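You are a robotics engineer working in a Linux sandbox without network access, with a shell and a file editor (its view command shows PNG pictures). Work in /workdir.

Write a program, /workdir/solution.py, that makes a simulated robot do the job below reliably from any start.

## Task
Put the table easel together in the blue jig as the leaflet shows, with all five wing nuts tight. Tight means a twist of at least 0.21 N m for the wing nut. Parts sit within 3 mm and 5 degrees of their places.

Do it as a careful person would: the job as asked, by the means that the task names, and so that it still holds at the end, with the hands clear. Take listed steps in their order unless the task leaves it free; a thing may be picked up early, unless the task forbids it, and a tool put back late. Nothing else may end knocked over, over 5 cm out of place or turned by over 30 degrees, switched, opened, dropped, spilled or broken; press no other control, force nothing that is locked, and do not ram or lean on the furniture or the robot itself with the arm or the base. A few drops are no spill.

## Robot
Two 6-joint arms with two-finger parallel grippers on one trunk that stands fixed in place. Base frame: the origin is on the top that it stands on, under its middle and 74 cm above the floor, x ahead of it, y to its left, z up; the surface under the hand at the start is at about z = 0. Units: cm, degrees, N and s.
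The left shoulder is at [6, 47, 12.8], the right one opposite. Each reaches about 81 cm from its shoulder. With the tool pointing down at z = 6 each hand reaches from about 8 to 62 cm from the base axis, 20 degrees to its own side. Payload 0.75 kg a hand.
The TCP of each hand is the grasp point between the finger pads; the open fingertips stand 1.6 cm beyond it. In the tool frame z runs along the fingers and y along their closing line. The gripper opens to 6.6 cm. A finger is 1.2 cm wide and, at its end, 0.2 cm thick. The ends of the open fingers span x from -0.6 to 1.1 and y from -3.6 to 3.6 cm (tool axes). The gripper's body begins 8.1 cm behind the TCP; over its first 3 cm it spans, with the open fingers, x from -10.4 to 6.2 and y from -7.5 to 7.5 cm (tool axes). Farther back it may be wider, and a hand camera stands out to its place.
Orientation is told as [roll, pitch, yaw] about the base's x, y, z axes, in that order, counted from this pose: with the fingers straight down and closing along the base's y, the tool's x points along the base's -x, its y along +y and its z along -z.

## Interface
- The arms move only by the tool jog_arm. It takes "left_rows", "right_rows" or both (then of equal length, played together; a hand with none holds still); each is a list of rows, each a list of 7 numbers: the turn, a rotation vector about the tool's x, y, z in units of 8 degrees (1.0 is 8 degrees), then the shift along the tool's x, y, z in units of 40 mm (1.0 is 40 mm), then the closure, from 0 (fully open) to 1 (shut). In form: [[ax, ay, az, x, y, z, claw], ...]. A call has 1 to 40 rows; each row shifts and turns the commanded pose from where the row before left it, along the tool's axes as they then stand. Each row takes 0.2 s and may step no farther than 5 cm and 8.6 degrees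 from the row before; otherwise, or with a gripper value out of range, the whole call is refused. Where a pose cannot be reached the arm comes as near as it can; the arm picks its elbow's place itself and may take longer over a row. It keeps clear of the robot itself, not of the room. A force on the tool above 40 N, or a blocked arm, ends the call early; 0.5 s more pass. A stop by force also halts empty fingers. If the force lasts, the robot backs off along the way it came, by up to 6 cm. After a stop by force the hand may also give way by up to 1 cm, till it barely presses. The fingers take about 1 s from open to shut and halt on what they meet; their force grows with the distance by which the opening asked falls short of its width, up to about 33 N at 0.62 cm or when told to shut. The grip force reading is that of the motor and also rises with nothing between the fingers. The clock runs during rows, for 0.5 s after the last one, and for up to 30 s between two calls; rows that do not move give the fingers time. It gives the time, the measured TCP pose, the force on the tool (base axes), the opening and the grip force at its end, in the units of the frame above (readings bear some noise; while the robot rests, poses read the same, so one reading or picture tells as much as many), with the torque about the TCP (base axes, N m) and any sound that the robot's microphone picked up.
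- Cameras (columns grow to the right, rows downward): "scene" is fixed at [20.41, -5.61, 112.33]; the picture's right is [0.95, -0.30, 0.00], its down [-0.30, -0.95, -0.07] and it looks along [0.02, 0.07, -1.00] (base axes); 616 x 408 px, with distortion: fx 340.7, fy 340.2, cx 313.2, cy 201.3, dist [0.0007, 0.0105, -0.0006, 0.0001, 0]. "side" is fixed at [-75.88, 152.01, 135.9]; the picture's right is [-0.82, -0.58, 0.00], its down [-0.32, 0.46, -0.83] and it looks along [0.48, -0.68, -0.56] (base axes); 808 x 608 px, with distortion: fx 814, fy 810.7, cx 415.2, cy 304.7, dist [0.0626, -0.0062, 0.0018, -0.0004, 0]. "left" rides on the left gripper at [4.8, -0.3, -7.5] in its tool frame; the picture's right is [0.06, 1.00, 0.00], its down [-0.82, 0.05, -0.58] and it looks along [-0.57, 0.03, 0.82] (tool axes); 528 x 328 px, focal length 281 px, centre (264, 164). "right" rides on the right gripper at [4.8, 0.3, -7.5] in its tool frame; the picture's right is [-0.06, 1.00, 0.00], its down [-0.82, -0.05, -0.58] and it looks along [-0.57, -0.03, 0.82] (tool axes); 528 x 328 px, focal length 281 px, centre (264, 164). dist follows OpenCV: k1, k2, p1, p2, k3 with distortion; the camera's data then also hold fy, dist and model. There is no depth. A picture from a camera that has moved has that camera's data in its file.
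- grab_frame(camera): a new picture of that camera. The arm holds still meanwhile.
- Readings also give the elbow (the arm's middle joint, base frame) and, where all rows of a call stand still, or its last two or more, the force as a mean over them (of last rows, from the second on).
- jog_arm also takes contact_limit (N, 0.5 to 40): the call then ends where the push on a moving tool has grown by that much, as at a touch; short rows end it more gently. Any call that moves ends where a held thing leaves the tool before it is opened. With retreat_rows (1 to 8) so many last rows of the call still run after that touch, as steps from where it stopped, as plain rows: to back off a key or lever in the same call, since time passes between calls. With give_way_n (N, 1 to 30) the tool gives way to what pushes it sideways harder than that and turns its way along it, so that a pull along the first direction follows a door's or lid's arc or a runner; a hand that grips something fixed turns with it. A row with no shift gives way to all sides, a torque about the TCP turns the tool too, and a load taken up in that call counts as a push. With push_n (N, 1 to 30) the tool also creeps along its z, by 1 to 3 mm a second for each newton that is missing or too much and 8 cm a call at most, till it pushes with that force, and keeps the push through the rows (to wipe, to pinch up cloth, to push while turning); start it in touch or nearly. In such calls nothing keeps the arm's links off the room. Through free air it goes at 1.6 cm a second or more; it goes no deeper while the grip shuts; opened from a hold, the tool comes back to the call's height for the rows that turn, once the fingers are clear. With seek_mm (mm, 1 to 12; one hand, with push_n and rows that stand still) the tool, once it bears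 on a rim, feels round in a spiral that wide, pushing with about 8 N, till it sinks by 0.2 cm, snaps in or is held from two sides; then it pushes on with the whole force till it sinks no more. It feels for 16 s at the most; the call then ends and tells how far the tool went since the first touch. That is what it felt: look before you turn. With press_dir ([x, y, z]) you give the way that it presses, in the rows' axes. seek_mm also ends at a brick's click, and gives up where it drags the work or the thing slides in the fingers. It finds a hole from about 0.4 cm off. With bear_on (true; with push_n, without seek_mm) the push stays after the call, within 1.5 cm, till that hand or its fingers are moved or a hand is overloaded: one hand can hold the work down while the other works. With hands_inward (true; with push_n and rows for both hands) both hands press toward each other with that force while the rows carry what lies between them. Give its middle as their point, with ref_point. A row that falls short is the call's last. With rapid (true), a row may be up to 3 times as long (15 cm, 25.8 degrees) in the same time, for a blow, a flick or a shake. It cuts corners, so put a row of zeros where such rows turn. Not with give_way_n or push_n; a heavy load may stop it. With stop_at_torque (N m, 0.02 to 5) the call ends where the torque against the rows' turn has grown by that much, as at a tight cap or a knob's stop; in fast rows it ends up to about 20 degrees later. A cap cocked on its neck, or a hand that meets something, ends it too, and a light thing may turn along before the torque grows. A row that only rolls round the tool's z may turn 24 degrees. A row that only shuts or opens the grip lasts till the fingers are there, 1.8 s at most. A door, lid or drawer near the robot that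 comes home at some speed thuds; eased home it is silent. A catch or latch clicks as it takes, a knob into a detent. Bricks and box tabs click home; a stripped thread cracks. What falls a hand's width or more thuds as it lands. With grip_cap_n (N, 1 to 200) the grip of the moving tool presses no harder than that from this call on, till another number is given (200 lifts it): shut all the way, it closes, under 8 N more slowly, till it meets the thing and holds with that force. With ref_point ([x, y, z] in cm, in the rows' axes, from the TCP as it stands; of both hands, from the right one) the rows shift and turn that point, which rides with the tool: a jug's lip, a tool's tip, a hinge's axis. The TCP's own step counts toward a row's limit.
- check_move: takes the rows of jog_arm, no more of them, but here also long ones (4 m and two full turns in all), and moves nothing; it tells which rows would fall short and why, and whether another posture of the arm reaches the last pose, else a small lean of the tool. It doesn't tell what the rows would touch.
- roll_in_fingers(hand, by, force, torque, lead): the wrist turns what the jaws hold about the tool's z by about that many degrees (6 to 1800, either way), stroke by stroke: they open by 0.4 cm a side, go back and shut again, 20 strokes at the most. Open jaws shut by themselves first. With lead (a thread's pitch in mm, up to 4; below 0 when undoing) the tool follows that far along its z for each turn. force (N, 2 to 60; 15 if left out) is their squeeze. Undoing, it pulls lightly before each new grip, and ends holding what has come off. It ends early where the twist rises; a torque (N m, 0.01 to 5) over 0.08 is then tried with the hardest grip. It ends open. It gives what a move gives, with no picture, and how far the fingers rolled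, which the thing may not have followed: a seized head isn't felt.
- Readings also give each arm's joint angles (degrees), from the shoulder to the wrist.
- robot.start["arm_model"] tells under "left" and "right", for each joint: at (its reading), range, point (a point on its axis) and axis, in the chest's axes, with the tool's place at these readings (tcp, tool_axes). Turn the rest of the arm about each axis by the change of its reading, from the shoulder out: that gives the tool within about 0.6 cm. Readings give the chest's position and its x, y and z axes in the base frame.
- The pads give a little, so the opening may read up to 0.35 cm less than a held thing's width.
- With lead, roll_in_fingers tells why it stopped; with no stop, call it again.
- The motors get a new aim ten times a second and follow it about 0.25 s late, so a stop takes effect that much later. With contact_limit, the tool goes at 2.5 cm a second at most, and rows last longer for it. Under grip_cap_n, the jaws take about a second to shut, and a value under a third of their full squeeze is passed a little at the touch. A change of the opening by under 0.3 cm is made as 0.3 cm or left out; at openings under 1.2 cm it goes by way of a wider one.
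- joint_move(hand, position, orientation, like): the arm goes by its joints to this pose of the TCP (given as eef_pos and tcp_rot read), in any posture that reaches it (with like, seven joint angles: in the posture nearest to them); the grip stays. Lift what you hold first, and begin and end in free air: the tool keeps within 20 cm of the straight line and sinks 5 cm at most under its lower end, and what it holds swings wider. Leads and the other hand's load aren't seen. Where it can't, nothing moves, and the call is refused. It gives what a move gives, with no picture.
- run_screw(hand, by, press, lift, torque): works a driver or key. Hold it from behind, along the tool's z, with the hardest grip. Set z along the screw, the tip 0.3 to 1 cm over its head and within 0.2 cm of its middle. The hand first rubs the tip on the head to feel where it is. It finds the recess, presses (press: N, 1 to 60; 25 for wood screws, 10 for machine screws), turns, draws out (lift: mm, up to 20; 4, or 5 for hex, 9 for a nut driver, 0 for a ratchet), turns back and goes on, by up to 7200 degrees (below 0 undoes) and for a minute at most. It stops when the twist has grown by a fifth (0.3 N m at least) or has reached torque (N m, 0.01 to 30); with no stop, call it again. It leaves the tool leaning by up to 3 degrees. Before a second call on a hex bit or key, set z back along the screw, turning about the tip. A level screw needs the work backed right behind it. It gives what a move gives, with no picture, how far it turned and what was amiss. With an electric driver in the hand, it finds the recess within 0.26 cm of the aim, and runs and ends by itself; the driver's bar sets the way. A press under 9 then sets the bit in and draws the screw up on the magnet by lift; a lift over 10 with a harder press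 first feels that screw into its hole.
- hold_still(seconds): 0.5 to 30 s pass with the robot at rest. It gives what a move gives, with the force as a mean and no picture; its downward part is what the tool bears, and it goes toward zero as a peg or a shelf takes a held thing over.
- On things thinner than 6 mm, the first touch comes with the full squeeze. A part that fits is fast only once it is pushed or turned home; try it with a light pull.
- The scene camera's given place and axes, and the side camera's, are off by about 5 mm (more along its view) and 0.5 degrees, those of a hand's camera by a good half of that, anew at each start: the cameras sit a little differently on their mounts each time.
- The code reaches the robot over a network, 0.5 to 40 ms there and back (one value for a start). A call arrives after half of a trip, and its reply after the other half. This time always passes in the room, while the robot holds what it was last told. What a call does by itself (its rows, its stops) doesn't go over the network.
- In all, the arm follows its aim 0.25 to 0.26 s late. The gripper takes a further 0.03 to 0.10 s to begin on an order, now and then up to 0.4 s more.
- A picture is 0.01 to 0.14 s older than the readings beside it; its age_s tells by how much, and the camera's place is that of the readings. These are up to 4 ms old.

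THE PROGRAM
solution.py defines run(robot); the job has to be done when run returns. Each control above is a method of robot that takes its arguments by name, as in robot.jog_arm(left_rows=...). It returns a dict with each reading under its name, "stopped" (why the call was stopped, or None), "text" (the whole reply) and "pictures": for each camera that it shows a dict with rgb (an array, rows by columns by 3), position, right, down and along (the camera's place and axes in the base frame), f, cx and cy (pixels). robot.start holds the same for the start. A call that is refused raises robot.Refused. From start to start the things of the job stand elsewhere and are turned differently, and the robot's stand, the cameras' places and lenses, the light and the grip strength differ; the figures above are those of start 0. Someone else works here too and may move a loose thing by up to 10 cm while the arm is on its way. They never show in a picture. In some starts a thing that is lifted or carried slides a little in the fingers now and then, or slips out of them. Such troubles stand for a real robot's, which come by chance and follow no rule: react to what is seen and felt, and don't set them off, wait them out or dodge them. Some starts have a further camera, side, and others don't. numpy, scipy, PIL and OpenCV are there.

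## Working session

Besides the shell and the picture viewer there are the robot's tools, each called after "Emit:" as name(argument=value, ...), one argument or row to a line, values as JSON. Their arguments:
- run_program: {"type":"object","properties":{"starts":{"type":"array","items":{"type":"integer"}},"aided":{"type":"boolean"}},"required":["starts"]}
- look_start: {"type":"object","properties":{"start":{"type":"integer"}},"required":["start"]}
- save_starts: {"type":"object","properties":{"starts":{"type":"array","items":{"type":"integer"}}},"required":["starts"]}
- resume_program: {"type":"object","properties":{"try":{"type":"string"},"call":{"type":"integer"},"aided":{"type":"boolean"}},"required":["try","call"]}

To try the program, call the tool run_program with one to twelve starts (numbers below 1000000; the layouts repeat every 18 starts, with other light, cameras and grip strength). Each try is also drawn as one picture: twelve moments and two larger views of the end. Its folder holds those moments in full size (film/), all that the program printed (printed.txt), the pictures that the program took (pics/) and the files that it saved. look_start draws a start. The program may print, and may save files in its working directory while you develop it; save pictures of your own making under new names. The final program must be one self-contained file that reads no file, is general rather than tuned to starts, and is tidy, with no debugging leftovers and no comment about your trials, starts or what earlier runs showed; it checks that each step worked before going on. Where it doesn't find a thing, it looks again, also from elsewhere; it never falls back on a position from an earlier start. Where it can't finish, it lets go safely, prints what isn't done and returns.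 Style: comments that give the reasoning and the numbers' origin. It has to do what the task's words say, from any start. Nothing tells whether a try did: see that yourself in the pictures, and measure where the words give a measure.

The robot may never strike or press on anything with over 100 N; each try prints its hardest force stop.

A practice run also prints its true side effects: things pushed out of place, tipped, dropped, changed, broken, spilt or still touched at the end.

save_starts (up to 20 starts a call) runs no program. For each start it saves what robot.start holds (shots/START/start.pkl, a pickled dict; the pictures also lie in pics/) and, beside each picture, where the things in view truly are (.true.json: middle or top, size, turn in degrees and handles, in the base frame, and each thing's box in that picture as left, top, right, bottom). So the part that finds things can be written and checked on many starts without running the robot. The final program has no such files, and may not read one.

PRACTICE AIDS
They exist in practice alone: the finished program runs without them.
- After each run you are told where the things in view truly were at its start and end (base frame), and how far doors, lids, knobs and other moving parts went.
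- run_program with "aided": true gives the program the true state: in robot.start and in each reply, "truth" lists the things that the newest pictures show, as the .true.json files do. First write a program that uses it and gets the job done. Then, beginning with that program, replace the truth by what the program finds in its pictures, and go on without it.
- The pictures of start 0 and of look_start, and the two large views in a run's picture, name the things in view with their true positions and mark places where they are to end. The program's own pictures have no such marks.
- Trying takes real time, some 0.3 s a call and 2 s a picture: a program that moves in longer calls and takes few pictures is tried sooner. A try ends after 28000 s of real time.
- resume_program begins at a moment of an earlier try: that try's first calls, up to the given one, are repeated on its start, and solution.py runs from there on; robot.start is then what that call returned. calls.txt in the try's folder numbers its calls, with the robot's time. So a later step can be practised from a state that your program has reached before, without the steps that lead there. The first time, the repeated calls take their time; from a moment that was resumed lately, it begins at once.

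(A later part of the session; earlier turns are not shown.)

```bash
cd /workdir && cat src/20*
```

```text
# ------------------------------------------------------------------ shapes
# Every thing is a set of convex solids, each of one material. Sizes were
# measured by fitting these models to hand-camera pictures from many sides.

TABLE, WOOD, BLUE, GREY, BLACK, BRASS, STEEL, HOLE = range(8)
COLOURS = [(105, 115, 92), (205, 160, 105), (75, 100, 130), (95, 85, 85),
           (40, 38, 38), (150, 105, 30), (140, 140, 140), (45, 30, 20)]


class Solid:
    """A convex solid: its faces as planes, and points along its edges.

    An edge point is a row of place, tangent, the two faces' normals, and a
    flag for the shallow edges of round things, which show only in outline."""

    def __init__(self, corners, material, step=0.35):
        corners = np.array(corners, float)
        hull = ConvexHull(corners)
        self.material = material
        self.corners = corners[hull.vertices]
        self.middle = self.corners.mean(0)
        self.radius = norm(self.corners - self.middle).max()
        self.planes = hull.equations[np.unique(np.round(hull.equations, 4) + 0.0, axis=0, return_index=True)[1]]
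        edges = []
        for face, (ends, neighbours) in enumerate(zip(hull.simplices, hull.neighbors)):
            for k, other in enumerate(neighbours):
                n1, n2 = hull.equations[face, :3], hull.equations[other, :3]
                if other > face and n1 @ n2 < 0.9999:
                    a, b = corners[ends[k - 1]], corners[ends[k - 2]]
                    n = max(1, round(norm(b - a) / step))
                    edges += [[*(a + (b - a) * (i + 0.5) / n), *unit(b - a), *n1, *n2, n1 @ n2 > 0.9]
                              for i in range(n)]
        self.edges = np.array(edges, float)

    def depth_along(self, eye, rays):
        """Where each ray from the eye enters the solid; infinite for those that miss."""
        slope = rays @ self.planes[:, :3].T
        t = -(self.planes[:, :3] @ eye + self.planes[:, 3]) / np.where(slope == 0, 1e-9, slope)
        enter, leave = np.where(slope < 0, t, 0).max(1), np.where(slope >= 0, t, np.inf).min(1)
        return np.where(leave - enter > 0.03, enter, np.inf)

    def distance(self, points):
        """How far outside the solid the points lie (a little short of it off edges); negative inside."""
        return (points @ self.planes[:, :3].T + self.planes[:, 3]).max(-1)


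class Shape:
    """Solids, and round holes given as (x, z of the mouth, radius, +1 or -1 as it faces up or down)."""

    def __init__(self, solids, holes=()):
        self.solids = solids
        a = np.arange(12) * 30 * DEG
        c, s, o = np.cos(a), np.sin(a), np.zeros(12)
        rims = [np.stack([x + r * c, r * s, z + o, -s, c, o, o, o, up + o, o, o, up + o, o], 1)
                for x, z, r, up in holes]
        self.edges = np.vstack([solid.edges for solid in solids] + rims)
        self.owner = np.concatenate([np.full(len(solid.edges), k) for k, solid in enumerate(solids)]
                                    + [np.full(12, -1)] * len(rims))
        self.material = np.array([solid.material for solid in solids] + [HOLE])[self.owner]
        self.corners = np.vstack([solid.corners for solid in solids])
        self.middle = (self.corners.min(0) + self.corners.max(0)) / 2
        self.radius = norm(self.corners - self.middle).max()


def box(xs, ys, zs):
    return [(x, y, z) for x in xs for y in ys for z in zs]


def disc(x, z, r, n=16):
    return [(x + r * np.cos(a), r * np.sin(a), z) for a in np.arange(n) * 2 * np.pi / n]


def peg(x, foot, length, r, material=STEEL):
    top = foot + length
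    return Solid(disc(x, foot, r) + disc(x, top - 0.1, r) + disc(x, top, r - 0.1), material)


def through(x, thickness, r):
    return [(x, thickness, r, 1), (x, 0, r, -1)]


# The jig's x runs from the ledge's seat to the head rail's; the origin is
# under the middle of its plate.
PLATE, RISER = 1.6, 3.8              # heights of the two seats
LEDGE_X, HEAD_X = -9.0, 9.0
LEDGE_HEIGHT, RAIL_HEIGHT = 3.4, 1.2
LEDGE_STUD, HEAD_STUD = 9.2, 6.0     # the outer studs' distance from the middle
STUD, LONG_STUD, DOWEL = 1.9, 2.5, 1.0
SLAT, LEAF = 1.1, 0.15               # thickness of legs and mast, and of the prop's brass leaf
BOARD, STAND = 1.1, (9, -6, 1.9)      # the boards' thickness; the top of the washer's stand on the rail board
OPEN = 6.6


def jig_shape():
    def guide(xs, ys, z):
        xs, ys = sorted(xs), sorted(ys)
        return Solid(box(xs, ys, (z, z + 0.7))
                     + box((xs[0] + 0.2, xs[1] - 0.2), (ys[0] + 0.2, ys[1] - 0.2), (z + 0.9,)), WOOD)

    solids = [Solid(box((-15, 15), (-13.5, 13.5), (0.15, PLATE)), BLUE, 0.6),
              Solid(box((HEAD_X - 2.4, HEAD_X + 2.4), (-9.5, 9.5), (PLATE, RISER)), WOOD)]
    for x, z, half_width, half_length in ((HEAD_X, RISER, 1.14, 8.1), (LEDGE_X, PLATE, 1.04, 11.08)):
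        for s in (1, -1):
            cheek = s * (half_length - 3.55), s * (half_length - 0.55)
            solids += [guide((x + t * half_width, x + t * (half_width + 1.12)), cheek, z) for t in (1, -1)]
            solids.append(guide((x - 1.2, x + 1.2), (s * half_length, s * (half_length + 1.12)), z))
    return Shape(solids)


NUT_BODY, WING_TIP = 0.68, (1.6, 1.22)      # the body's height and radius; a wing's outermost point
WASHER, WASHER_RADIUS = 0.3, 0.9


def nut_shape():
    wing = [(0.43, 0.79), (0.72, 0.15), (1.45, 0.7), WING_TIP, (1.48, 1.75), (0.93, 1.76)]
    solids = [Solid(disc(0, 0, NUT_BODY, 20) + disc(0, NUT_BODY, NUT_BODY, 20), BRASS, 0.2)]
    solids += [Solid([(s * x, y, z) for x, z in wing for y in (-0.12, 0.12)], BRASS, 0.2) for s in (1, -1)]
    return Shape(solids, through(0, NUT_BODY, 0.23))


# One finger in the tool frame, its y counted from the pad: a tapering blade and a round knuckle.
TIP, TIP_X = 1.67, 0.33              # a fingertip's edge lies this far along the tool's z; its middle, along x
FINGERTIP = box((TIP_X - 0.48, TIP_X + 0.48), (0.01, 0.25), (TIP,))
MID_BLADE = box((-1.95, 1.79), (0.51, 2.44), (-3.27,))
BLADE = FINGERTIP + box((2.04,), (0.6, 3.0), (-4.5,)) + box((-2.95, 1.0), (0.78, 3.6), (-6,))
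KNUCKLE = [(x, y, z) for y in (0.65, 2.6) for x, z in
           ((1.9, -3.9), (2.4, -4.3), (2.6, -4.8), (2.6, -5.4), (2.3, -5.8), (1.5, -6.6), (1.0, -4.3), (0, -7))]


def lower_blade():
    """Points all over the lowest 5 cm of a finger, for checking what it would touch."""
    tip, root = np.array(FINGERTIP), np.array(MID_BLADE)
    rings = np.concatenate([tip + share * (root - tip) for share in (0, 0.1, 0.2, 0.35, 0.5, 0.75, 1)])
    rings = rings.reshape(-1, 2, 2, 3)
    return np.vstack([rings[:, 0] + share * (rings[:, 1] - rings[:, 0]) for share in np.linspace(0, 1, 5)]).reshape(-1, 3)


LOWER_BLADE = lower_blade()


def both_fingers(points, opening):
    points = np.array(points) + Y * opening / 2
    return np.array([points, points * (1, -1, 1)])


def finger_shape(opening):
    return Shape([Solid(corners, BLACK, 5) for piece in (BLADE, KNUCKLE) for corners in both_fingers(piece, opening)])


def blade_outline():
    """The straight part of the open fingers' outline, which shows where the camera sits on the hand."""
    solids = [Solid(corners, BLACK, 0.15) for corners in both_fingers(FINGERTIP + MID_BLADE, OPEN)]
    for solid in solids:
        solid.edges = solid.edges[solid.edges[:, 2] > -2.2]
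        solid.edges[:, 12] = 1
    return Shape(solids)


# Rails run along their own x, studs up. Slats have their origin under the
# hole that goes on the head rail, and reach along -x to the ledge.
LEG_HOLE, MAST_HOLE = -18.28, -18.0
SHAPES = {
    "jig": jig_shape(),
    "head rail": Shape([Solid(box((-8, 8), (-1.1, 1.1), (0, RAIL_HEIGHT)), WOOD), peg(0, RAIL_HEIGHT, LONG_STUD, 0.25)]
                       + [peg(x, RAIL_HEIGHT, STUD, 0.25) for x in (-HEAD_STUD, HEAD_STUD)]),
    "ledge": Shape([Solid(box((-11, 11), (-1, 1), (0, LEDGE_HEIGHT)), WOOD), peg(0, LEDGE_HEIGHT, DOWEL, 0.28, WOOD)]
                   + [peg(x, LEDGE_HEIGHT, STUD, 0.25) for x in (-LEDGE_STUD, LEDGE_STUD)]),
    "leg": Shape([Solid(box((-23.0, 2.13), (-1, 1), (0, SLAT)), WOOD), Solid(box((-23.97, -23.0), (-1, 1), (0, SLAT)), BLACK)],
                 through(0, SLAT, 0.31) + through(LEG_HOLE, SLAT, 0.31)),
    "mast": Shape([Solid(box((-19.36, 5.2), (-1.1, 1.1), (0, SLAT)), WOOD),
                   Solid(box((5.2, 5.8), (-1.1, 1.1), (0, SLAT)) + box((6.94,), (-0.3, 0.3), (0.2, 0.9)), BRASS)],
                  through(0, SLAT, 0.31) + through(MAST_HOLE, SLAT, 0.31)),
    "prop": Shape([Solid(box((-22.2, -3.15), (-0.9, 0.9), (0, 1.0)), WOOD),
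                   Solid(box((-23.1, -22.2), (-0.9, 0.9), (0, 1.0)), BLACK),
                   Solid(box((-3.0, 1.03), (-1, 1), (0, LEAF)), BRASS)], through(0, LEAF, 0.31)),
    "washer": Shape([Solid(disc(0, 0, WASHER_RADIUS, 24) + disc(0, WASHER, WASHER_RADIUS, 24), STEEL, 0.2)],
                    through(0, WASHER, 0.3)),
    "nut": nut_shape(),
    "lump": Shape([Solid(disc(0, 0, 1.5) + disc(0, 1.6, 1.5), BRASS)]),      # what may be a nut, seen from afar
    "rail board": Shape([Solid(box((-14, 14), (-11.5, 11.5), (0, BOARD)), GREY, 0.6)]
                        + [Solid(box((7.5, 10.5), (y - 0.15, y + 0.15), (BOARD, STAND[2])), WOOD) for y in (-6.45, -5.55)]),
    "leg board": Shape([Solid(box((-15.5, 15.5), (-11.5, 11.5), (0, BOARD)), GREY, 0.6)]),
}


class Thing:
    def __init__(self, kind, T, shape=None):
        self.kind, self.T, self.shape = kind, T, shape or SHAPES[kind]

    @property
    def middle(self):
        return app(self.T, self.shape.middle)

    @property
    def corners(self):
        return app(self.T, self.shape.corners)

    def distance(self, points):
        own = app(inv(self.T), points)
        return np.min([solid.distance(own) for solid in self.shape.solids], 0)


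class Relief:
    """The height of whatever lies on each spot of the table."""
    LOW, CELL, CELLS = np.array([-15, -75]), 0.2, np.array([500, 750])

    def __init__(self, things):
        self.maps = {0: np.zeros(self.CELLS, np.float32)}
        solids = [app(thing.T, solid.corners) for thing in things for solid in thing.shape.solids]
        for corners in sorted(solids, key=lambda corners: corners[:, 2].max()):
            cells = (corners[:, :2] - self.LOW)[:, ::-1] / self.CELL * 8
            cv2.fillConvexPoly(self.maps[0], cv2.convexHull(cells.astype(np.int32)), corners[:, 2].max(), shift=3)

    def under(self, points, reach=0):
        """The greatest height within reach of each point; with a negative reach, the least."""
        if reach not in self.maps:
            around = cv2.getStructuringElement(cv2.MORPH_ELLIPSE, (2 * round(abs(reach) / self.CELL) + 1,) * 2)
            self.maps[reach] = (cv2.dilate if reach > 0 else cv2.erode)(self.maps[0], around)
        cells = np.clip(np.round((points[..., :2] - self.LOW) / self.CELL), 0, self.CELLS - 1).astype(int)
        return self.maps[reach][cells[..., 0], cells[..., 1]]

    def headroom(self, points, reach=0):
        """How far the points could sink before one of them touches."""
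        return (points[..., 2] - self.under(points, reach)).min()
```

```bash
cd /workdir && cat src/30*
```

```text
# ------------------------------------------------------------------ measuring in pictures

def tones(rgb):
    """Log brightness and two log colour ratios: their steps at an edge change little with light or colour cast."""
    r, g, b = np.moveaxis(np.log(np.asarray(rgb, np.float32) + 12), -1, 0)
    return np.stack([(r + g + b) * 0.117, (r - b) * 0.7, (g - (r + b) / 2) * 1.4], -1)


def ramp(value, low, high):
    return np.clip((value - low) / (high - low), 0, 1)


TONES = tones(COLOURS)


class View:
    """A hand-camera picture, with the camera's pose T and the mask of what the fingers leave open."""

    def __init__(self, picture, opening):
        self.rgb, self.opening = picture["rgb"], opening
        self.f, self.centre = picture["f"], np.array([picture["cx"], picture["cy"]]) - 0.5
        self.size = np.array(self.rgb.shape[1::-1])
        self.tones = cv2.GaussianBlur(tones(self.rgb), (0, 0), 0.7)
        u, _, v = np.linalg.svd(np.stack([picture["right"], picture["down"], picture["along"]], 1))
        self.T = self.read = pose(picture["position"], u @ v)
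        self.open = np.ones(self.rgb.shape[:2], bool)
        self.cast = 0.0

    def place(self, tool, mount, margin=4):
        self.tool, self.T = tool, tool @ mount
        fingers = self.cover(Thing("fingers", tool, finger_shape(self.opening)))
        self.open = cv2.dilate(fingers, np.ones((2 * margin + 1,) * 2)) == 0

    def warmth(self):
        """How surely each pixel shows wood or brass: redder than the camera's grey (cast), or a glint."""
        return np.maximum(ramp(self.tones[..., 1] - self.cast, 0.05, 0.11), ramp(self.tones[..., 0], 1.86, 1.92))

    def pixel(self, points):
        own = app(inv(self.T), points)
        return own[..., :2] / np.maximum(own[..., 2:], 0.1) * self.f + self.centre

    def point(self, pixel, z):
        """Where a pixel's ray meets height z."""
        ray = self.T[:3, :3] @ np.r_[(pixel - self.centre) / self.f, 1]
        return self.T[:3, 3] + ray * (z - self.T[2, 3]) / ray[2]

    def shows(self, pixels):
        u, v = np.moveaxis(np.clip(pixels, 0, self.size - 1).astype(int), -1, 0)
        return ((pixels > 3) & (pixels < self.size - 4)).all(-1) & self.open[v, u]

    def cover(self, thing, materials=None):
        """The thing's silhouette as a mask."""
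        mask = np.zeros(self.open.shape, np.uint8)
        for solid in thing.shape.solids:
            if materials is None or solid.material in materials:
                outline = np.clip(self.pixel(app(thing.T, solid.corners)), -3000, 3000) * 8
                cv2.fillConvexPoly(mask, cv2.convexHull(outline.astype(np.int32)), 1, shift=3)
        return mask

    def look_up(self, layer, pixels):
        pixels = pixels.astype(np.float32)
        return cv2.remap(layer, pixels[..., 0], pixels[..., 1], cv2.INTER_LINEAR, borderMode=cv2.BORDER_REPLICATE)


class Outline:
    """The edge points of a thing that a view should show, and the step of tone expected across each."""

    def __init__(self, view, thing, world, every=1):
        self.view, self.thing = view, thing
        shape, eye = thing.shape, view.T[:3, 3]
        edges = shape.edges
        toward = app(inv(thing.T), eye) - edges[:, :3]
        first, second = (toward * edges[:, 6:9]).sum(1) > 0, (toward * edges[:, 9:12]).sum(1) > 0
        rim = first != second
        chosen = np.flatnonzero(np.where(edges[:, 12] > 0, rim, first | second))[::every]
        chosen = chosen[view.shows(view.pixel(app(thing.T, edges[chosen, :3])))]

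        # Cast a ray through each point: it tells what hides the point, or else what lies behind it.
        points = app(thing.T, edges[chosen, :3])
        rays = unit(points - eye)
        nearest, behind = np.full(len(chosen), np.inf), np.full(len(chosen), TABLE)
        for other in [thing] + [t for t in world if t is not thing]:
            own_eye, own_rays = app(inv(other.T), eye), rays @ other.T[:3, :3]
            to = other.shape.middle - own_eye
            if not (to @ to - (own_rays @ to) ** 2 < other.shape.radius ** 2).any():
                continue
            for k, solid in enumerate(other.shape.solids):
                to = solid.middle - own_eye
                near = to @ to - (own_rays @ to) ** 2 < solid.radius ** 2
                near = np.flatnonzero(near & (shape.owner[chosen] != k) if other is thing else near)
                if len(near):
                    depth = solid.depth_along(own_eye, own_rays[near])
                    behind[near[depth < nearest[near]]] = solid.material
                    nearest[near] = np.minimum(depth, nearest[near])

        edges, own, hole = edges[chosen], shape.material[chosen], shape.material[chosen] == HOLE
        outward = np.where(hole[:, None], np.cross(edges[:, 3:6], Z), edges[:, 6:9] + edges[:, 9:12])
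        at = view.pixel(points)
        along = view.pixel(app(thing.T, edges[:, :3] + 0.01 * edges[:, 3:6])) - at
        across = unit(along[:, ::-1] * (1, -1))
        out = view.pixel(app(thing.T, edges[:, :3] + 0.01 * outward)) - at
        across *= np.where((out * across).sum(1) < 0, -1, 1)[:, None]
        keep = (nearest > norm(points - eye) - 0.12) & (norm(along) > 0.02)
        step = np.where((rim[chosen] | hole)[:, None], TONES[behind] - TONES[own], 0)
        self.index, self.points, self.across = chosen[keep], edges[keep, :3], across[keep]
        self.step, self.plain = unit(step[keep]), norm(step[keep]) < 1e-3
        # Metal may glint or look dull, so it may be brighter or darker than its ground.
        self.mirror = ((own == STEEL) & (behind != WOOD))[keep]
        self.mark = abs(edges[keep, 3]) < 0.95      # ends, holes and studs tell long parts apart

    def measure(self, radius):
        """Search across each edge. Gives the misses in pixels, their weights, and their change per cm of shift."""
        view, across = self.view, self.across
        points = app(self.thing.T, self.points)
        offsets = np.arange(-radius - 1.5, radius + 1.51, 0.5)
        line = view.pixel(points)[:, None] + across[:, None] * offsets[:, None]
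        profile = sum(view.look_up(view.tones, line + k * across[:, None, ::-1] * (1, -1)) for k in (-1, 0, 1)) / 3
        slope = profile[:, 2:] - profile[:, :-2]
        # Between two faces of one material either may be the brighter.
        strength = np.where(self.plain[:, None], abs(slope[..., 0]), (slope * self.step[:, None]).sum(2))
        strength[self.mirror] = norm(slope[self.mirror])
        before, middle, after, offsets = strength[:, :-2], strength[:, 1:-1], strength[:, 2:], offsets[2:-2]
        peaks = np.where((middle > before) & (middle >= after), middle * np.exp(-(offsets / radius) ** 2), 0)
        best = np.arange(len(points)), peaks.argmax(1)
        a, b, c = before[best], middle[best], after[best]
        miss = offsets[best[1]] + np.clip((a - c) / (a - 2 * b + c - 1e-9), -1, 1) / 4
        # Grain alone gives steps of about 0.008; clear edges give 0.04 and more.
        weight = np.clip((b - 0.008) / 0.03, 0, 1) * (peaks[best] > 0) * np.where(self.plain, 0.5 * (radius <= 4), 1)
        own = app(inv(view.T), points)
        gradient = np.c_[across, -(across * own[:, :2]).sum(1) / own[:, 2]] / own[:, 2:] * view.f
        return miss, weight, gradient @ view.T[:3, :3].T, points


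class Fit:
    """Moves things as one rigid group until their edges lie on those in the pictures.

    pairs lists (view, thing); doubt gives the prior's deviations, three in cm
    and three in degrees, about the first thing's middle and along the given
    axes; radii are the search widths in pixels, round by round. Afterwards
    score is the share of the outline that was found in place, marks the same for
    its telling parts, count the number of its points, and information the
    inverse covariance of the group's pose."""

    def __init__(self, pairs, world, doubt, radii=(6, 4, 3, 2, 2), axes=np.eye(3), every=1):
        things = list({id(thing): thing for _, thing in pairs}.values())
        frame = np.kron(np.eye(2), axes)
        prior = frame @ np.diag(1 / (np.array(doubt) * [1, 1, 1, DEG, DEG, DEG]) ** 2) @ frame.T
        gone = np.zeros(6)
        self.score, self.marks, self.count, self.information = 0.0, 0.0, 0, prior
        for k, radius in enumerate(radii):
            if k % 2 == 0:
                self.outlines = [Outline(view, thing, world, every) for view, thing in pairs]
                self.outlines = [outline for outline in self.outlines if len(outline.points)]
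            if not self.outlines:
                return
            miss, weight, gradient, points = map(np.concatenate, zip(*(o.measure(radius) for o in self.outlines)))
            pivot = things[0].middle
            J = np.hstack([gradient, np.cross(points - pivot, gradient)])
            step = np.zeros(6)
            for _ in range(5):
                # Neighbouring points share their errors, so each counts for a third.
                robust = weight / (1 + ((miss - J @ step) * 4 / radius) ** 2) / 3
                self.information = prior + (J.T * robust) @ J
                step = np.linalg.solve(self.information, (J.T * robust) @ miss - prior @ gone)
            gone += step
            for thing in things:
                thing.T = moved(thing.T, step, pivot)
        clear = ~np.concatenate([o.plain for o in self.outlines])
        marks = clear & np.concatenate([o.mark for o in self.outlines])
        found = (weight > 0.25) & (abs(miss - J @ step) < 1)
        self.count = clear.sum()
        self.score, self.marks = found[clear].sum() / max(1, self.count), found[marks].sum() / max(1, marks.sum())
```

```bash
cd /workdir && cat src/35*
```

```text
# ------------------------------------------------------------------ finding things

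class Plan:
    """A top view of part of the table: a grid whose rows go along x and whose columns go along y."""

    def __init__(self, low, high, cell):
        self.low, self.cell = np.array(low, float), cell
        self.grid = np.stack(np.meshgrid(*(np.arange(a, b, cell) for a, b in zip(low, high)), indexing="ij"), -1)

    def at(self, z):
        return np.dstack([self.grid, np.broadcast_to(z, self.grid.shape[:2])])

    def gather(self, view, layer, z):
        """A picture's layer laid out at height z (a number or a map); NaN where the picture does not show it."""
        pixels = view.pixel(self.at(z))
        values = view.look_up(layer, pixels)
        values[~view.shows(pixels)] = np.nan
        return values

    def blend(self, views, layers, z):
        """The mean of the views' layers at height z; NaN where none shows it."""
        maps = np.array([self.gather(view, layer, z) for view, layer in zip(views, layers)])
        count = np.isfinite(maps).sum(0)
        return np.where(count > 0, np.nansum(maps, 0) / np.maximum(count, 1), np.nan)

    def oblongs(self, evidence, length, width, rim, yaws, count):
        """The best places (score, x, y, yaw) for an oblong that has evidence (0 to 1) inside and none in its rim."""
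        signed = np.nan_to_num(2 * evidence - 1).astype(np.float32)
        reach = int((np.hypot(length, width) / 2 + 1.5 * rim) / self.cell)
        dx, dy = np.mgrid[-reach:reach + 1, -reach:reach + 1] * self.cell
        scores = []
        for yaw in yaws:
            along, across = abs(dx * np.cos(yaw) + dy * np.sin(yaw)), abs(dy * np.cos(yaw) - dx * np.sin(yaw))
            out = np.maximum(along - length / 2, across - width / 2)
            inner, outer = (out < 0) & (out > -rim), (out > 0) & (out < rim)
            kernel = (inner / inner.sum() - outer / outer.sum()) / 2
            scores.append(cv2.filter2D(signed, -1, kernel.astype(np.float32), borderType=cv2.BORDER_CONSTANT))
        best, which = np.max(scores, 0), np.argmax(scores, 0)
        places = []
        for _ in range(count):
            cell = np.unravel_index(best.argmax(), best.shape)
            yaw = yaws[which[cell]]
            places.append((best[cell], *self.grid[cell], yaw))
            along, across = np.moveaxis(abs((self.grid - self.grid[cell]) @ turn(Z * yaw)[:2, :2]), -1, 0)
            best[(along < length / 2) & (across < width * 0.75)] = -1
        return places


def find_jig(view):
    """The jig, as the blue plate with the wooden riser, in a view that may still be some degrees off."""
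    plan = Plan((0, -35), (62, 28), 0.4)
    blue = plan.gather(view, ramp(-view.tones[..., 1], -0.03, 0.08), PLATE)
    (_, x, y, yaw), = plan.oblongs(blue, 30, 27, 2.5, np.arange(-44, 45, 2) * DEG, 1)
    return Thing("jig", level(x, y, 0, yaw))


def unexplained(view, world):
    """The view's warmth, blanked (NaN) where known wood or brass accounts for it."""
    known = np.max([view.cover(thing, (WOOD, BRASS)) for thing in world], 0)
    return np.where(cv2.dilate(known, np.ones((5, 5))) > 0, np.nan, view.warmth()).astype(np.float32)


def find_board(kind, plan, views, world):
    """A grey board, as an oblong that is less green than the table; None if there is none."""
    greys = [ramp(np.percentile(view.tones[view.open, 2], 85) - view.tones[..., 2], 0.05, 0.1) for view in views]
    size = np.ptp(SHAPES[kind].corners, axis=0)
    evidence = np.where(Relief(world).under(plan.grid) > 0, np.nan, plan.blend(views, greys, BOARD))
    (share, x, y, yaw), = plan.oblongs(evidence, *size[:2], 2, np.arange(-44, 45, 2) * DEG, 1)
    board = Thing(kind, level(x, y, 0, yaw))
    fit = Fit([(view, board) for view in views], world, (1, 1, 0.05, 0.1, 0.1, 3), (12, 8, 6, 4, 3, 2))
    note("board", board, None, fit, share=share, p=board.middle, yaw=heading(board.T[:3, 0]) / DEG)
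    return board if fit.score > 0.2 else None


# The stretch along x over which a long part shows wood or brass.
WARM_SPAN = {"ledge": (-11, 11), "head rail": (-8, 8), "leg": (-23, 2.1), "mast": (-19.4, 6.4), "prop": (-22.2, 1)}


def find_oblongs(kinds, plan, views, world, heights):
    """Warm oblongs as long as parts of these kinds, best first: (share of the evidence, level pose of the middle)."""
    layers = [unexplained(view, world) for view in views]
    places = []
    for z in heights:
        evidence = plan.blend(views, layers, z)
        for length in {round(np.ptp(WARM_SPAN[kind])) for kind in kinds}:
            places += [(share, level(x, y, z, yaw))
                       for share, x, y, yaw in plan.oblongs(evidence, length, 2.3, 1, np.arange(0, 180, 2) * DEG, 3)]
    return sorted(places, key=lambda place: -place[0])


def long_guesses(kind, place, relief):
    """The ways in which a long part may lie on an oblong: either way round, or a rail on its side; level or aslant."""
    low, high = WARM_SPAN[kind]
    along = np.linspace(-1, 1, 21) * (high - low) / 2
    ground = relief.under(app(place, np.outer(along, X)), 0.6)
    # It comes to rest at the slope that lets its middle sink lowest; two slopes are tried where they differ little.
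    slopes = np.arange(-20, 21) * DEG
    middles = (ground - np.outer(slopes, along)).max(1)
    resting = slopes[middles < middles.min() + 0.1]
    for slope in {resting[abs(resting).argmin()], resting[abs(resting).argmax()]}:
        base = raised(place, (ground - slope * along).max() - place[2, 3]) @ pose(R=turn(Y * -slope))
        for swing, roll in ((0, 0), (0, 90), (180, 90)) if low == -high else ((0, 0), (180, 0)):
            R = turn(Z * swing * DEG) @ turn(X * roll * DEG)
            body = SHAPES[kind].solids[0]
            middle = R @ ((low + high) / 2, 0, body.middle[2])
            yield Thing(kind, base @ pose((-middle[0], -middle[1], -(body.corners @ R.T)[:, 2].min()), R))


def rate_long(part, views, world):
    """Fit a rail or slat, and rate from 0 to 1 how well both its sides and its telling marks were found."""
    fit = Fit([(view, part) for view in views], world, (1, 0.7, 0.6, 6, 4, 3), (16, 12, 8, 6, 4, 3, 2, 2), part.T[:3, :3])
    return (fit.score + fit.marks) / 2


def find_lumps(plan, views, world):
    """Small warm patches that no known thing explains, plainest first: wing nuts, for all one can tell from afar."""
    floor = Relief(world).under(plan.grid)
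    evidence = plan.blend(views, [unexplained(view, world) for view in views], floor + 0.5)
    smooth = cv2.GaussianBlur(np.nan_to_num(evidence).astype(np.float32), (0, 0), 0.7 / plan.cell)
    surround = cv2.GaussianBlur(smooth, (0, 0), 2 / plan.cell)
    # A nut by itself stands out by 0.45 to 0.6, and warms its surroundings by less than 0.27.
    peak = np.where(surround < 0.27, smooth - surround, 0)
    lumps = []
    while peak.max() > 0.22:
        cell = np.unravel_index(peak.argmax(), peak.shape)
        lumps.append(Thing("lump", level(*plan.grid[cell], floor[cell])))
        note("lump", peak=float(peak[cell]), p=lumps[-1].middle)
        peak[norm(plan.grid - plan.grid[cell]) < 2.3] = 0
    return lumps


def nut_turns(tilts, spins, step):
    """Turns of a wing nut: its axis at these tilts, toward every step round; and these spins about that axis."""
    return np.array([turn(Z * yaw) @ turn(X * tilt * DEG) @ turn(Z * spin * DEG) for tilt in tilts for spin in spins
                     for yaw in np.linspace(0, 2 * np.pi, 1 + round(360 / step * np.sin(tilt * DEG)), endpoint=False)])


# On level ground a nut stands upright, or lies on its wings and rim with its axis at 115 degrees.
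RESTING_TURNS = np.vstack([nut_turns([0], range(0, 180, 10), 10), nut_turns([115], [0], 10)])
ALL_TURNS = nut_turns(range(15, 181, 15), range(0, 180, 15), 15)


class Window:
    """A view's warmth round a point, resampled square to the line of sight: +1 for warm, -1 for not, 0 for unknown."""
    CELL, HALF, PLAY = 0.08, 24, 18

    def __init__(self, view, point, world):
        ray = unit(point - view.T[:3, 3])
        across = unit(np.cross(view.T[:3, 1], ray))
        self.axes = np.array([across, np.cross(ray, across)])
        span = np.arange(-self.HALF - self.PLAY, self.HALF + self.PLAY + 1) * self.CELL
        pixels = view.pixel(point + np.dstack(np.meshgrid(span, span)) @ self.axes)
        self.signed = np.nan_to_num(2 * view.look_up(unexplained(view, world), pixels) - 1) * view.shows(pixels)

    def match(self, shape, R):
        """The area (cm2) by which the shape's silhouette is more warm than not at its best shift, and that shift."""
        mask = np.zeros((2 * self.HALF + 1,) * 2, np.float32)
        for solid in shape.solids:
            outline = ((solid.corners - shape.middle) @ (self.axes @ R).T / self.CELL + self.HALF) * 8
            cv2.fillConvexPoly(mask, cv2.convexHull(outline.astype(np.int32)), 1, shift=3)
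        _, best, _, at = cv2.minMaxLoc(cv2.matchTemplate(self.signed, mask, cv2.TM_CCORR))
        return best * self.CELL ** 2, (np.array(at) - self.PLAY) * self.CELL


def same_turn(A, B):
    """Whether two turns of a nut differ by under 25 degrees, its two wings being alike."""
    M = A.T @ B
    return abs(M[0, 0] + M[1, 1]) + M[2, 2] > 1 + 2 * np.cos(25 * DEG)


def find_nut(point, views, world):
    """The wing nut near a point, or None: the turns whose silhouettes match best in close views, refined on the edges."""
    shape, relief = SHAPES["nut"], Relief(world)
    windows = [Window(view, point, world) for view in views]
    axes = np.vstack([window.axes for window in windows])
    rated = []
    for turns, slack in ((RESTING_TURNS, 0.5), (ALL_TURNS, 10)):
        tried = []
        for R in sorted(turns, key=lambda R: -sum(window.match(shape, R)[0] for window in windows))[:50]:
            if len(tried) == 3 or any(same_turn(R, other) for other in tried):
                continue
            tried.append(R)
            shifts = np.concatenate([window.match(shape, R)[1] for window in windows])
            shift = np.linalg.solve(axes.T @ axes + 0.003 * np.eye(3), axes.T @ shifts)
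            nut = Thing("nut", pose(point + shift - R @ shape.middle, R))
            # The views disagree by a millimetre or two; each is moved to agree with the rest.
            agreeing = [copy(view) for view in views]
            for view, window, rest in zip(agreeing, windows, (axes @ shift - shifts).reshape(-1, 2)):
                view.T = moved(view.T, rest @ window.axes)
            fit = Fit([(view, nut) for view in agreeing], world, (0.2, 0.2, 0.2, slack, slack, 10), (6, 4, 3, 3, 2, 2))
            area = np.mean([window.match(shape, nut.T[:3, :3])[0] for window in windows])
            # It must rest on something; edges beneath it are known to about 4 mm.
            lift = np.clip(0, -relief.headroom(nut.corners, -0.4), -relief.headroom(nut.corners, 0.4))
            nut.T = raised(nut.T, lift)
            # A silhouette covers 2 to 4 cm2. Of two poses that fit alike, the resting one is the likelier.
            rated.append((fit.score + area / 2 + 0.08 * (slack < 1), fit.score, norm(axes @ shift - shifts), nut))
            note("pose", None, None, fit, area=area, lift=lift, rest=rated[-1][2], tilt=np.arccos(nut.T[2, 2]) / DEG, roll=np.arcsin(nut.T[2, 0]) / DEG)
    rating, score, disagreement, nut = max(rated, key=lambda entry: entry[0])
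    return nut if rating > 1 and score > 0.3 and disagreement < 0.6 else None


def find_rings(view, point, reach, count):
    """The pixels where the view best shows a washer's two rims, within reach of a point at the same height."""
    plan = Plan(point[:2] - reach - 1, point[:2] + reach + 1, 0.08)
    top = plan.gather(view, view.tones, point[2])
    slope_x, slope_y = np.nan_to_num(np.gradient(top, axis=(0, 1)))
    rims = np.zeros((2,) + top.shape[:2])
    for angle in np.arange(12) * 15 * DEG:
        c, s = np.cos(angle), np.sin(angle)
        # A rim has steps across it and none along it; a strong step counts no more than a clear one.
        across, along = (np.minimum(norm(slope), 0.012) for slope in (c * slope_x + s * slope_y, c * slope_y - s * slope_x))
        for rim, radius in zip(rims, (WASHER_RADIUS, 0.3)):
            for sign in (1, -1):
                rim += np.roll(across - along, np.round(np.array([c, s]) * sign * radius / plan.cell).astype(int), (0, 1))
    score = cv2.GaussianBlur(rims[0] + np.minimum(*rims), (0, 0), 0.7)
    pixels = []
    for _ in range(count):
        cell = np.unravel_index(score.argmax(), score.shape)
        pixels.append(view.pixel(np.r_[plan.grid[cell], point[2]]))
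        note("ring", score=score[cell] / 24 / 0.012, p=plan.grid[cell])
        score[norm(plan.grid - plan.grid[cell]) < 1.5] = -1
    return pixels
```

```bash
cd /workdir && cat src/40*
```

```text
# ------------------------------------------------------------------ arms

# What must stay clear, in the tool frame: the gripper's body as the task gives
# it, with 1 cm more for the camera block on its -x side, and the wrist behind it.
BODY = np.vstack([np.vstack([corners, Solid(corners, BLACK, 1.8).edges[:, :3]])
                  for corners in (box((-11.4, 6.2), (-3, 3), (-8.1, -13)), box((-4, 4), (-7.5, 7.5), (-8.1, -13)),
                                  box((-4.5, 4.5), (-4.5, 4.5), (-13, -24)))])


def hand_points(opening):
    return np.vstack([BODY, *both_fingers(BLADE, opening)])


class Trouble(Exception):
    """A step did not work; whoever catches this looks again or gives up."""


class Room:
    """The free space. The bench's corner and the leaflet lie at fixed distances from where the jig was set out."""

    def __init__(self, things):
        self.jig = np.array([25.0, 0])     # the tightest case, until the jig has been seen
        self.things, self.charted, self.chart = things, None, None

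    @property
    def relief(self):
        state = [thing.T.tobytes() for thing in self.things()]
        if state != self.charted:
            self.charted, self.chart = state, Relief(self.things())
        return self.chart

    def open_at(self, points):
        """Which points are clear of the walls, the slanting leaflet, the arms' feet and the camera's pole."""
        x, y, z = np.moveaxis(points, -1, 0)
        jig_x, jig_y = self.jig
        behind = np.where(abs(y - jig_y) < 32, jig_x + 18.5 + 0.5 * z, jig_x + 39)
        return (y > jig_y - 55.5) & (x < behind) & (np.hypot(x, y) > 7) & (np.hypot(x - 6, abs(y) - 47) > 7.5)

    def spares_arm(self, side, q, opening, margin=0.0):
        """Whether a posture keeps the elbow off the side wall, and the hand off the arm's own foot.

        Near its foot an arm leans back; its elbow is about 5 cm thick. The robot
        keeps the hand 1.5 cm off the foot, a cone 20 cm wide and 8 cm high."""
        x, y, z = (app(tool_of(side, q), hand_points(opening)) - SHOULDER[side] * (1, 1, 0)).T
        return bool(elbow_of(side, q)[1] > self.jig[1] - 50.6 + margin
                    and (np.hypot(x, y) > np.where(z < 9.5, 11.3 - 0.07 * z, 7.5) + margin).all())

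    def free(self, T, opening):
        return bool(self.open_at(app(T, hand_points(opening))).all() and self.relief.headroom(app(T, BODY), 1) > 0.7)


class Arm:
    """One arm. Poses given to it and by it are true poses, corrected by its calibration."""

    def __init__(self, robot, side, room):
        self.robot, self.side, self.room = robot, side, room
        self.offsets, self.shift = np.zeros(6), np.zeros(3)   # of the joints' zeros, and of the arm's foot
        self.take(robot.start)
        self.aim = self.read
        self.given_mount = self.mount = inv(self.read) @ View(robot.start["pictures"][side], self.opening).read
        self.gape = min(self.opening, OPEN)       # the opening that is asked for
        self.cast = None                          # how red this arm's camera shows grey

    def take(self, reply):
        roll, pitch, yaw = np.array(reply[self.side + "_tcp_rot"]) * DEG
        self.read = pose(reply[self.side + "_eef_pos"], turn(Z * yaw) @ turn(Y * pitch) @ turn(X * roll) @ DOWN)
        self.opening = reply[self.side + "_opening"]
        self.force, self.torque = np.array(reply[self.side + "_force"]), np.array(reply[self.side + "_ft_torque"])

    def as_true(self, T):
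        return pose(self.shift) @ tool_of(self.side, joints_of(self.side, T) + self.offsets)

    def as_read(self, T):
        return tool_of(self.side, self.joints(T))

    def joints(self, T):
        return joints_of(self.side, pose(-self.shift) @ T) - self.offsets

    @property
    def T(self):
        return self.as_true(self.read)

    def reaches(self, T, opening, margin=5):
        q = self.joints(T)
        return bool((q > LOWEST + margin * DEG).all() and (q < HIGHEST - margin * DEG).all()
                    and self.room.free(T, opening) and self.room.spares_arm(self.side, q, opening, 0.2))

    # -------------------------------------------------------------- moving

    def rows(self, aims):
        """Rows that take the tool through these aims, which are poses as read."""
        rows = []
        for aim in aims:
            step, self.aim = inv(self.aim) @ aim, aim
            rows.append([*map(float, np.r_[turn_of(step) / DEG / 8, step[:3, 3] / 4, 1 - self.gape / OPEN])])
        return rows

    def play(self, rows, **options):
        """Gives why the arm stopped early, or None."""
        for first in range(0, len(rows), 40):
            try:
                reply = self.robot.jog_arm(**{self.side + "_rows": rows[first:first + 40]}, **options)
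            except self.robot.Refused as refusal:
                raise Trouble(f"the {self.side} arm refused a move: {refusal}")
            self.take(reply)
            stopped = reply["stopped"] or ("out of reach" if "out of reach" in reply["text"] else None)
            if stopped:
                self.aim = self.read     # a stop drops the command
                return stopped
        return None

    def gripping(self, opening):
        """A row that only works the fingers."""
        self.gape = opening
        return [[0, 0, 0, 0, 0, 0, float(1 - opening / OPEN)]]

    def rolling(self, angle, per_row=23 * DEG):
        """Rows that only roll the wrist, to this angle of its joint."""
        by = angle - joints_of(self.side, self.aim)[5]
        count = int(abs(by) / per_row) + 1
        self.aim = self.aim @ pose(R=turn(Z * by))
        return [[0, 0, float(by / count / DEG / 8), 0, 0, 0, float(1 - self.gape / OPEN)]] * count

    def follow(self, aims):
        stopped = self.play(self.rows(aims) + self.gripping(self.gape))
        if stopped:
            raise Trouble(f"the {self.side} arm was stopped: {stopped}")

    def way(self, start, end, step):
        """Aims from start to end: the place goes straight, the axes as the joints take them, so no joint wraps."""
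        q0, q1 = joints_of(self.side, start), joints_of(self.side, end)
        fine = np.linspace(0, 1, 25)
        axes = [tool_of(self.side, q0 + s * (q1 - q0))[:3, :3] for s in fine]
        swing = max(norm(turn_of(a.T @ b)) for a, b in zip(axes, axes[1:])) * 24 / DEG
        n = int(np.ceil(max(norm(end[:3, 3] - start[:3, 3]) / step, swing / 7.5, 1)))
        # Half steps at both ends ease the start and the stop.
        shares = (np.arange(n) + 0.5) / n if n > 2 else np.arange(1, n) / n
        return [pose(start[:3, 3] + s * (end[:3, 3] - start[:3, 3]), tool_of(self.side, q0 + s * (q1 - q0))[:3, :3])
                for s in shares] + [end]

    def eased(self, T):
        """The pose as read, shifted level along the arm until the arm can take it."""
        wrist = T[:3, 3] - T[:3, 2] * HAND - SHOULDER[self.side]
        out = unit(wrist * (1, 1, 0))
        T = moved(T, -out * max(0, norm(wrist[:2]) - np.sqrt(max(0, 59.9 ** 2 - wrist[2] ** 2))))
        for _ in range(80):
            q = joints_of(self.side, T)
            if q[2] < HIGHEST[2] - DEG and self.room.spares_arm(self.side, q, max(self.gape, self.opening)):
                break
            T = moved(T, out * 0.2)
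        return T

    def go(self, *poses, step=3.5):
        aims = [self.aim]
        for T in poses:
            aims += map(self.eased, self.way(aims[-1], self.eased(self.as_read(T)), step))
        self.follow(aims[1:])

    def travel(self, T, height, step=3.5):
        """Up to at least this height, across, and down to T."""
        here = self.as_true(self.aim)
        corners = [moved(P, Z * (height - P[2, 3])) for P in (here, T) if P[2, 3] < height - 0.5]
        self.go(*corners, T, step=step)

    def miss(self, T):
        """The step that the tool still has to make to T, by the readings."""
        return gap(self.as_read(T), self.read)

    def nudged(self, step):
        """The aim for a small step from where the tool is. It moves by the same joint angles, so it keeps its lead."""
        change = joints_of(self.side, moved(self.read, step)) - joints_of(self.side, self.read)
        return tool_of(self.side, np.clip(joints_of(self.side, self.aim) + change, LOWEST + DEG, HIGHEST - DEG))

    def withdraw(self, distance):
        heights = np.linspace(0, distance, int(distance / 0.7) + 2)[1:]
        self.follow([self.eased(self.nudged(Z * height)) for height in heights])

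    def correction(self, T):
        """The sideways and turning step toward T, less what is too small for the sticking joints to follow."""
        miss = self.miss(T)
        out = unit((T[:3, 3] - SHOULDER[self.side]) * (1, 1, 0))
        along = out * (miss[:3] @ out)
        parts = (along, 0.02), (miss[:3] * (1, 1, 0) - along, 0.025), (miss[3:5], 0.5 * DEG), (miss[5:], 0.08 * DEG)
        along, across, tip, swing = (part * max(0, 1 - slack / (norm(part) + 1e-9)) for part, slack in parts)
        step = np.r_[along + across, tip, swing]
        return step / max(1, norm(step[:3]) / 1.5, norm(step[3:]) / DEG / 5)

    def sink(self, T, meet=0.0, within=0.1, press=4):
        """Come down onto T, steering until the height meet above it. Gives how far above T the tool ends.

        The soft joints rest millimetres off their aim, but keep that lead while
        they go on one way; so the steps shrink toward the meeting and never go
        back. A touch is told by the upward force passing that of friction by press."""
        friction, waits, behind = 4.0, 0, 0
        for _ in range(70):
            miss = self.miss(T)
            height = -miss[2]
            if height < 0.05 or behind > 1.8 or (behind > 0.2 and self.force[2] > friction + press):
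                break
            step = self.correction(T) * (0.8 if height > meet + 1 else 0.55 if height > meet - 0.1 else 0)
            down = max(0.14, 0.27 * (height - meet - 0.3)) if height > meet - 0.3 else min(0.25, height + 0.05)
            if 0 < height - meet < 0.5 and norm(miss[:2]) > within and waits < 4:
                down, waits = 0.03, waits + 1
            self.follow([self.nudged(step - np.r_[0, 0, down, 0, 0, 0])])
            gone = height + self.miss(T)[2]
            behind = max(0, behind + 0.8 * down - gone)
            if gone > 0.6 * down and height > meet + 0.4:
                friction = max(friction, self.force[2])
        return -self.miss(T)[2]

    def grip(self, opening):
        self.play(self.gripping(opening))

    # -------------------------------------------------------------- seeing

    def see(self):
        view = View(self.robot.grab_frame(camera=self.side)["pictures"][self.side], self.opening)
        view.cast = self.cast
        self.settle_view(view)
        return view

    def settle_view(self, view):
        view.place(self.as_true(view.read @ inv(self.given_mount)), self.mount)

    def calibrate_mount(self, views):
        """Find the camera's true place on the hand from the fingers' outline, which all pictures share."""
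        fingers = Thing("fingers", np.eye(4), blade_outline())
        for view in views:
            view.T, view.open = self.given_mount, np.ones_like(view.open)
        fit = Fit([(view, fingers) for view in views], [], (0.2, 0.2, 0.2, 0.1, 0.1, 0.1), (24, 20, 14, 10, 6, 4, 3, 2))
        self.mount = inv(fingers.T) @ self.given_mount
        for view in views:
            self.settle_view(view)
        return fit.score

    def calibrate_joints(self, sightings, jig, jig_is_known):
        """Find the joints' zero errors that make all sightings of the jig agree, and the jig's place if it is new.

        A sighting is a view, the jig's pose fitted in it, and that fit's information."""
        terms = []
        for view, seen, information in sightings:
            lever = np.eye(6)
            lever[:3, 3:] = np.cross(view.T[:3, 3] - app(seen, jig.shape.middle), np.eye(3))
            # Constant zero errors leave about 0.7 mm and 0.15 degrees of a camera's pose unexplained.
            spread = lever @ np.linalg.inv(information) @ lever.T + np.diag([0.07] * 3 + [0.15 * DEG] * 3) ** 2
            terms.append((joints_of(self.side, view.read @ inv(self.given_mount)), inv(seen) @ view.T,
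                          np.linalg.cholesky(np.linalg.inv(spread)).T))
        # The first arm sets the frame; the second one's foot may stand a centimetre or two off in it.
        scale = np.r_[np.array([1, 1, 1, 2.5, 2.5, 2.5]) * DEG,
                      (1.5, 1.5, 0.3, 0, 0, 0) if jig_is_known else (0, 0, 0.3, 5, 5, 0.3)]
        flat = level(*jig.T[:2, 3], 0, heading(jig.T[:3, 0]))

        def unpack(x):
            offsets, shift, (dx, dy, yaw) = np.split(x * scale, (6, 9))
            return offsets, shift, moved(flat, np.array([dx, dy, 0, 0, 0, yaw]))

        def misfit(x):
            offsets, shift, T = unpack(x)
            return np.concatenate([x] + [weight @ gap(T @ camera, pose(shift) @ tool_of(self.side, q + offsets) @ self.mount)
                                         for q, camera, weight in terms])

        solution = least_squares(misfit, np.zeros(12), loss="soft_l1", f_scale=2)
        self.offsets, self.shift, jig.T = unpack(solution.x)
        return np.sqrt(np.mean(solution.fun[12:] ** 2))

    def viewpoint(self, point, R, distance, row=100):
        """The tool pose with axes R whose camera sees the point at this distance, mid-picture in this row."""
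        sight = app(self.mount, unit(np.array([0, (row - 164) / 281, 1])) * distance)
        return pose(point - R @ sight, R)

    def glance(self, point, distance, yaw, pitch=0, roll=0, row=100, floor=14):
        """Picture a point from the reachable pose nearest to the one wished for (pitch and roll in degrees)."""
        point = np.asarray(point, float)
        sideways = np.cross(unit((point - SHOULDER[self.side]) * (1, 1, 0)), Z)
        changes = sorted(box((0, 1, -1, 2, -2, 3, -3), (0, 1, -1, 2, -2, 3, -3, 4, -4), (0, 1, 2, -1, -2)), key=lambda c: np.dot(c, c))
        for swing, lean, nearer in changes:
            R = hanging(yaw + swing * 20 * DEG, sideways * lean * 8 * DEG) @ turn(np.array([roll, pitch, 0]) * DEG)
            T = self.viewpoint(point, R, distance * (1 - 0.1 * nearer), row)
            tips = app(T, both_fingers(BLADE, self.gape))
            if self.reaches(T, self.gape) and self.room.relief.headroom(tips, 2) > 1.5:
                self.travel(T, floor)
                return self.see()
        raise Trouble(f"the {self.side} camera cannot look at {np.round(point)}")

    def bearing(self, point):
        return heading(point - SHOULDER[self.side])
```

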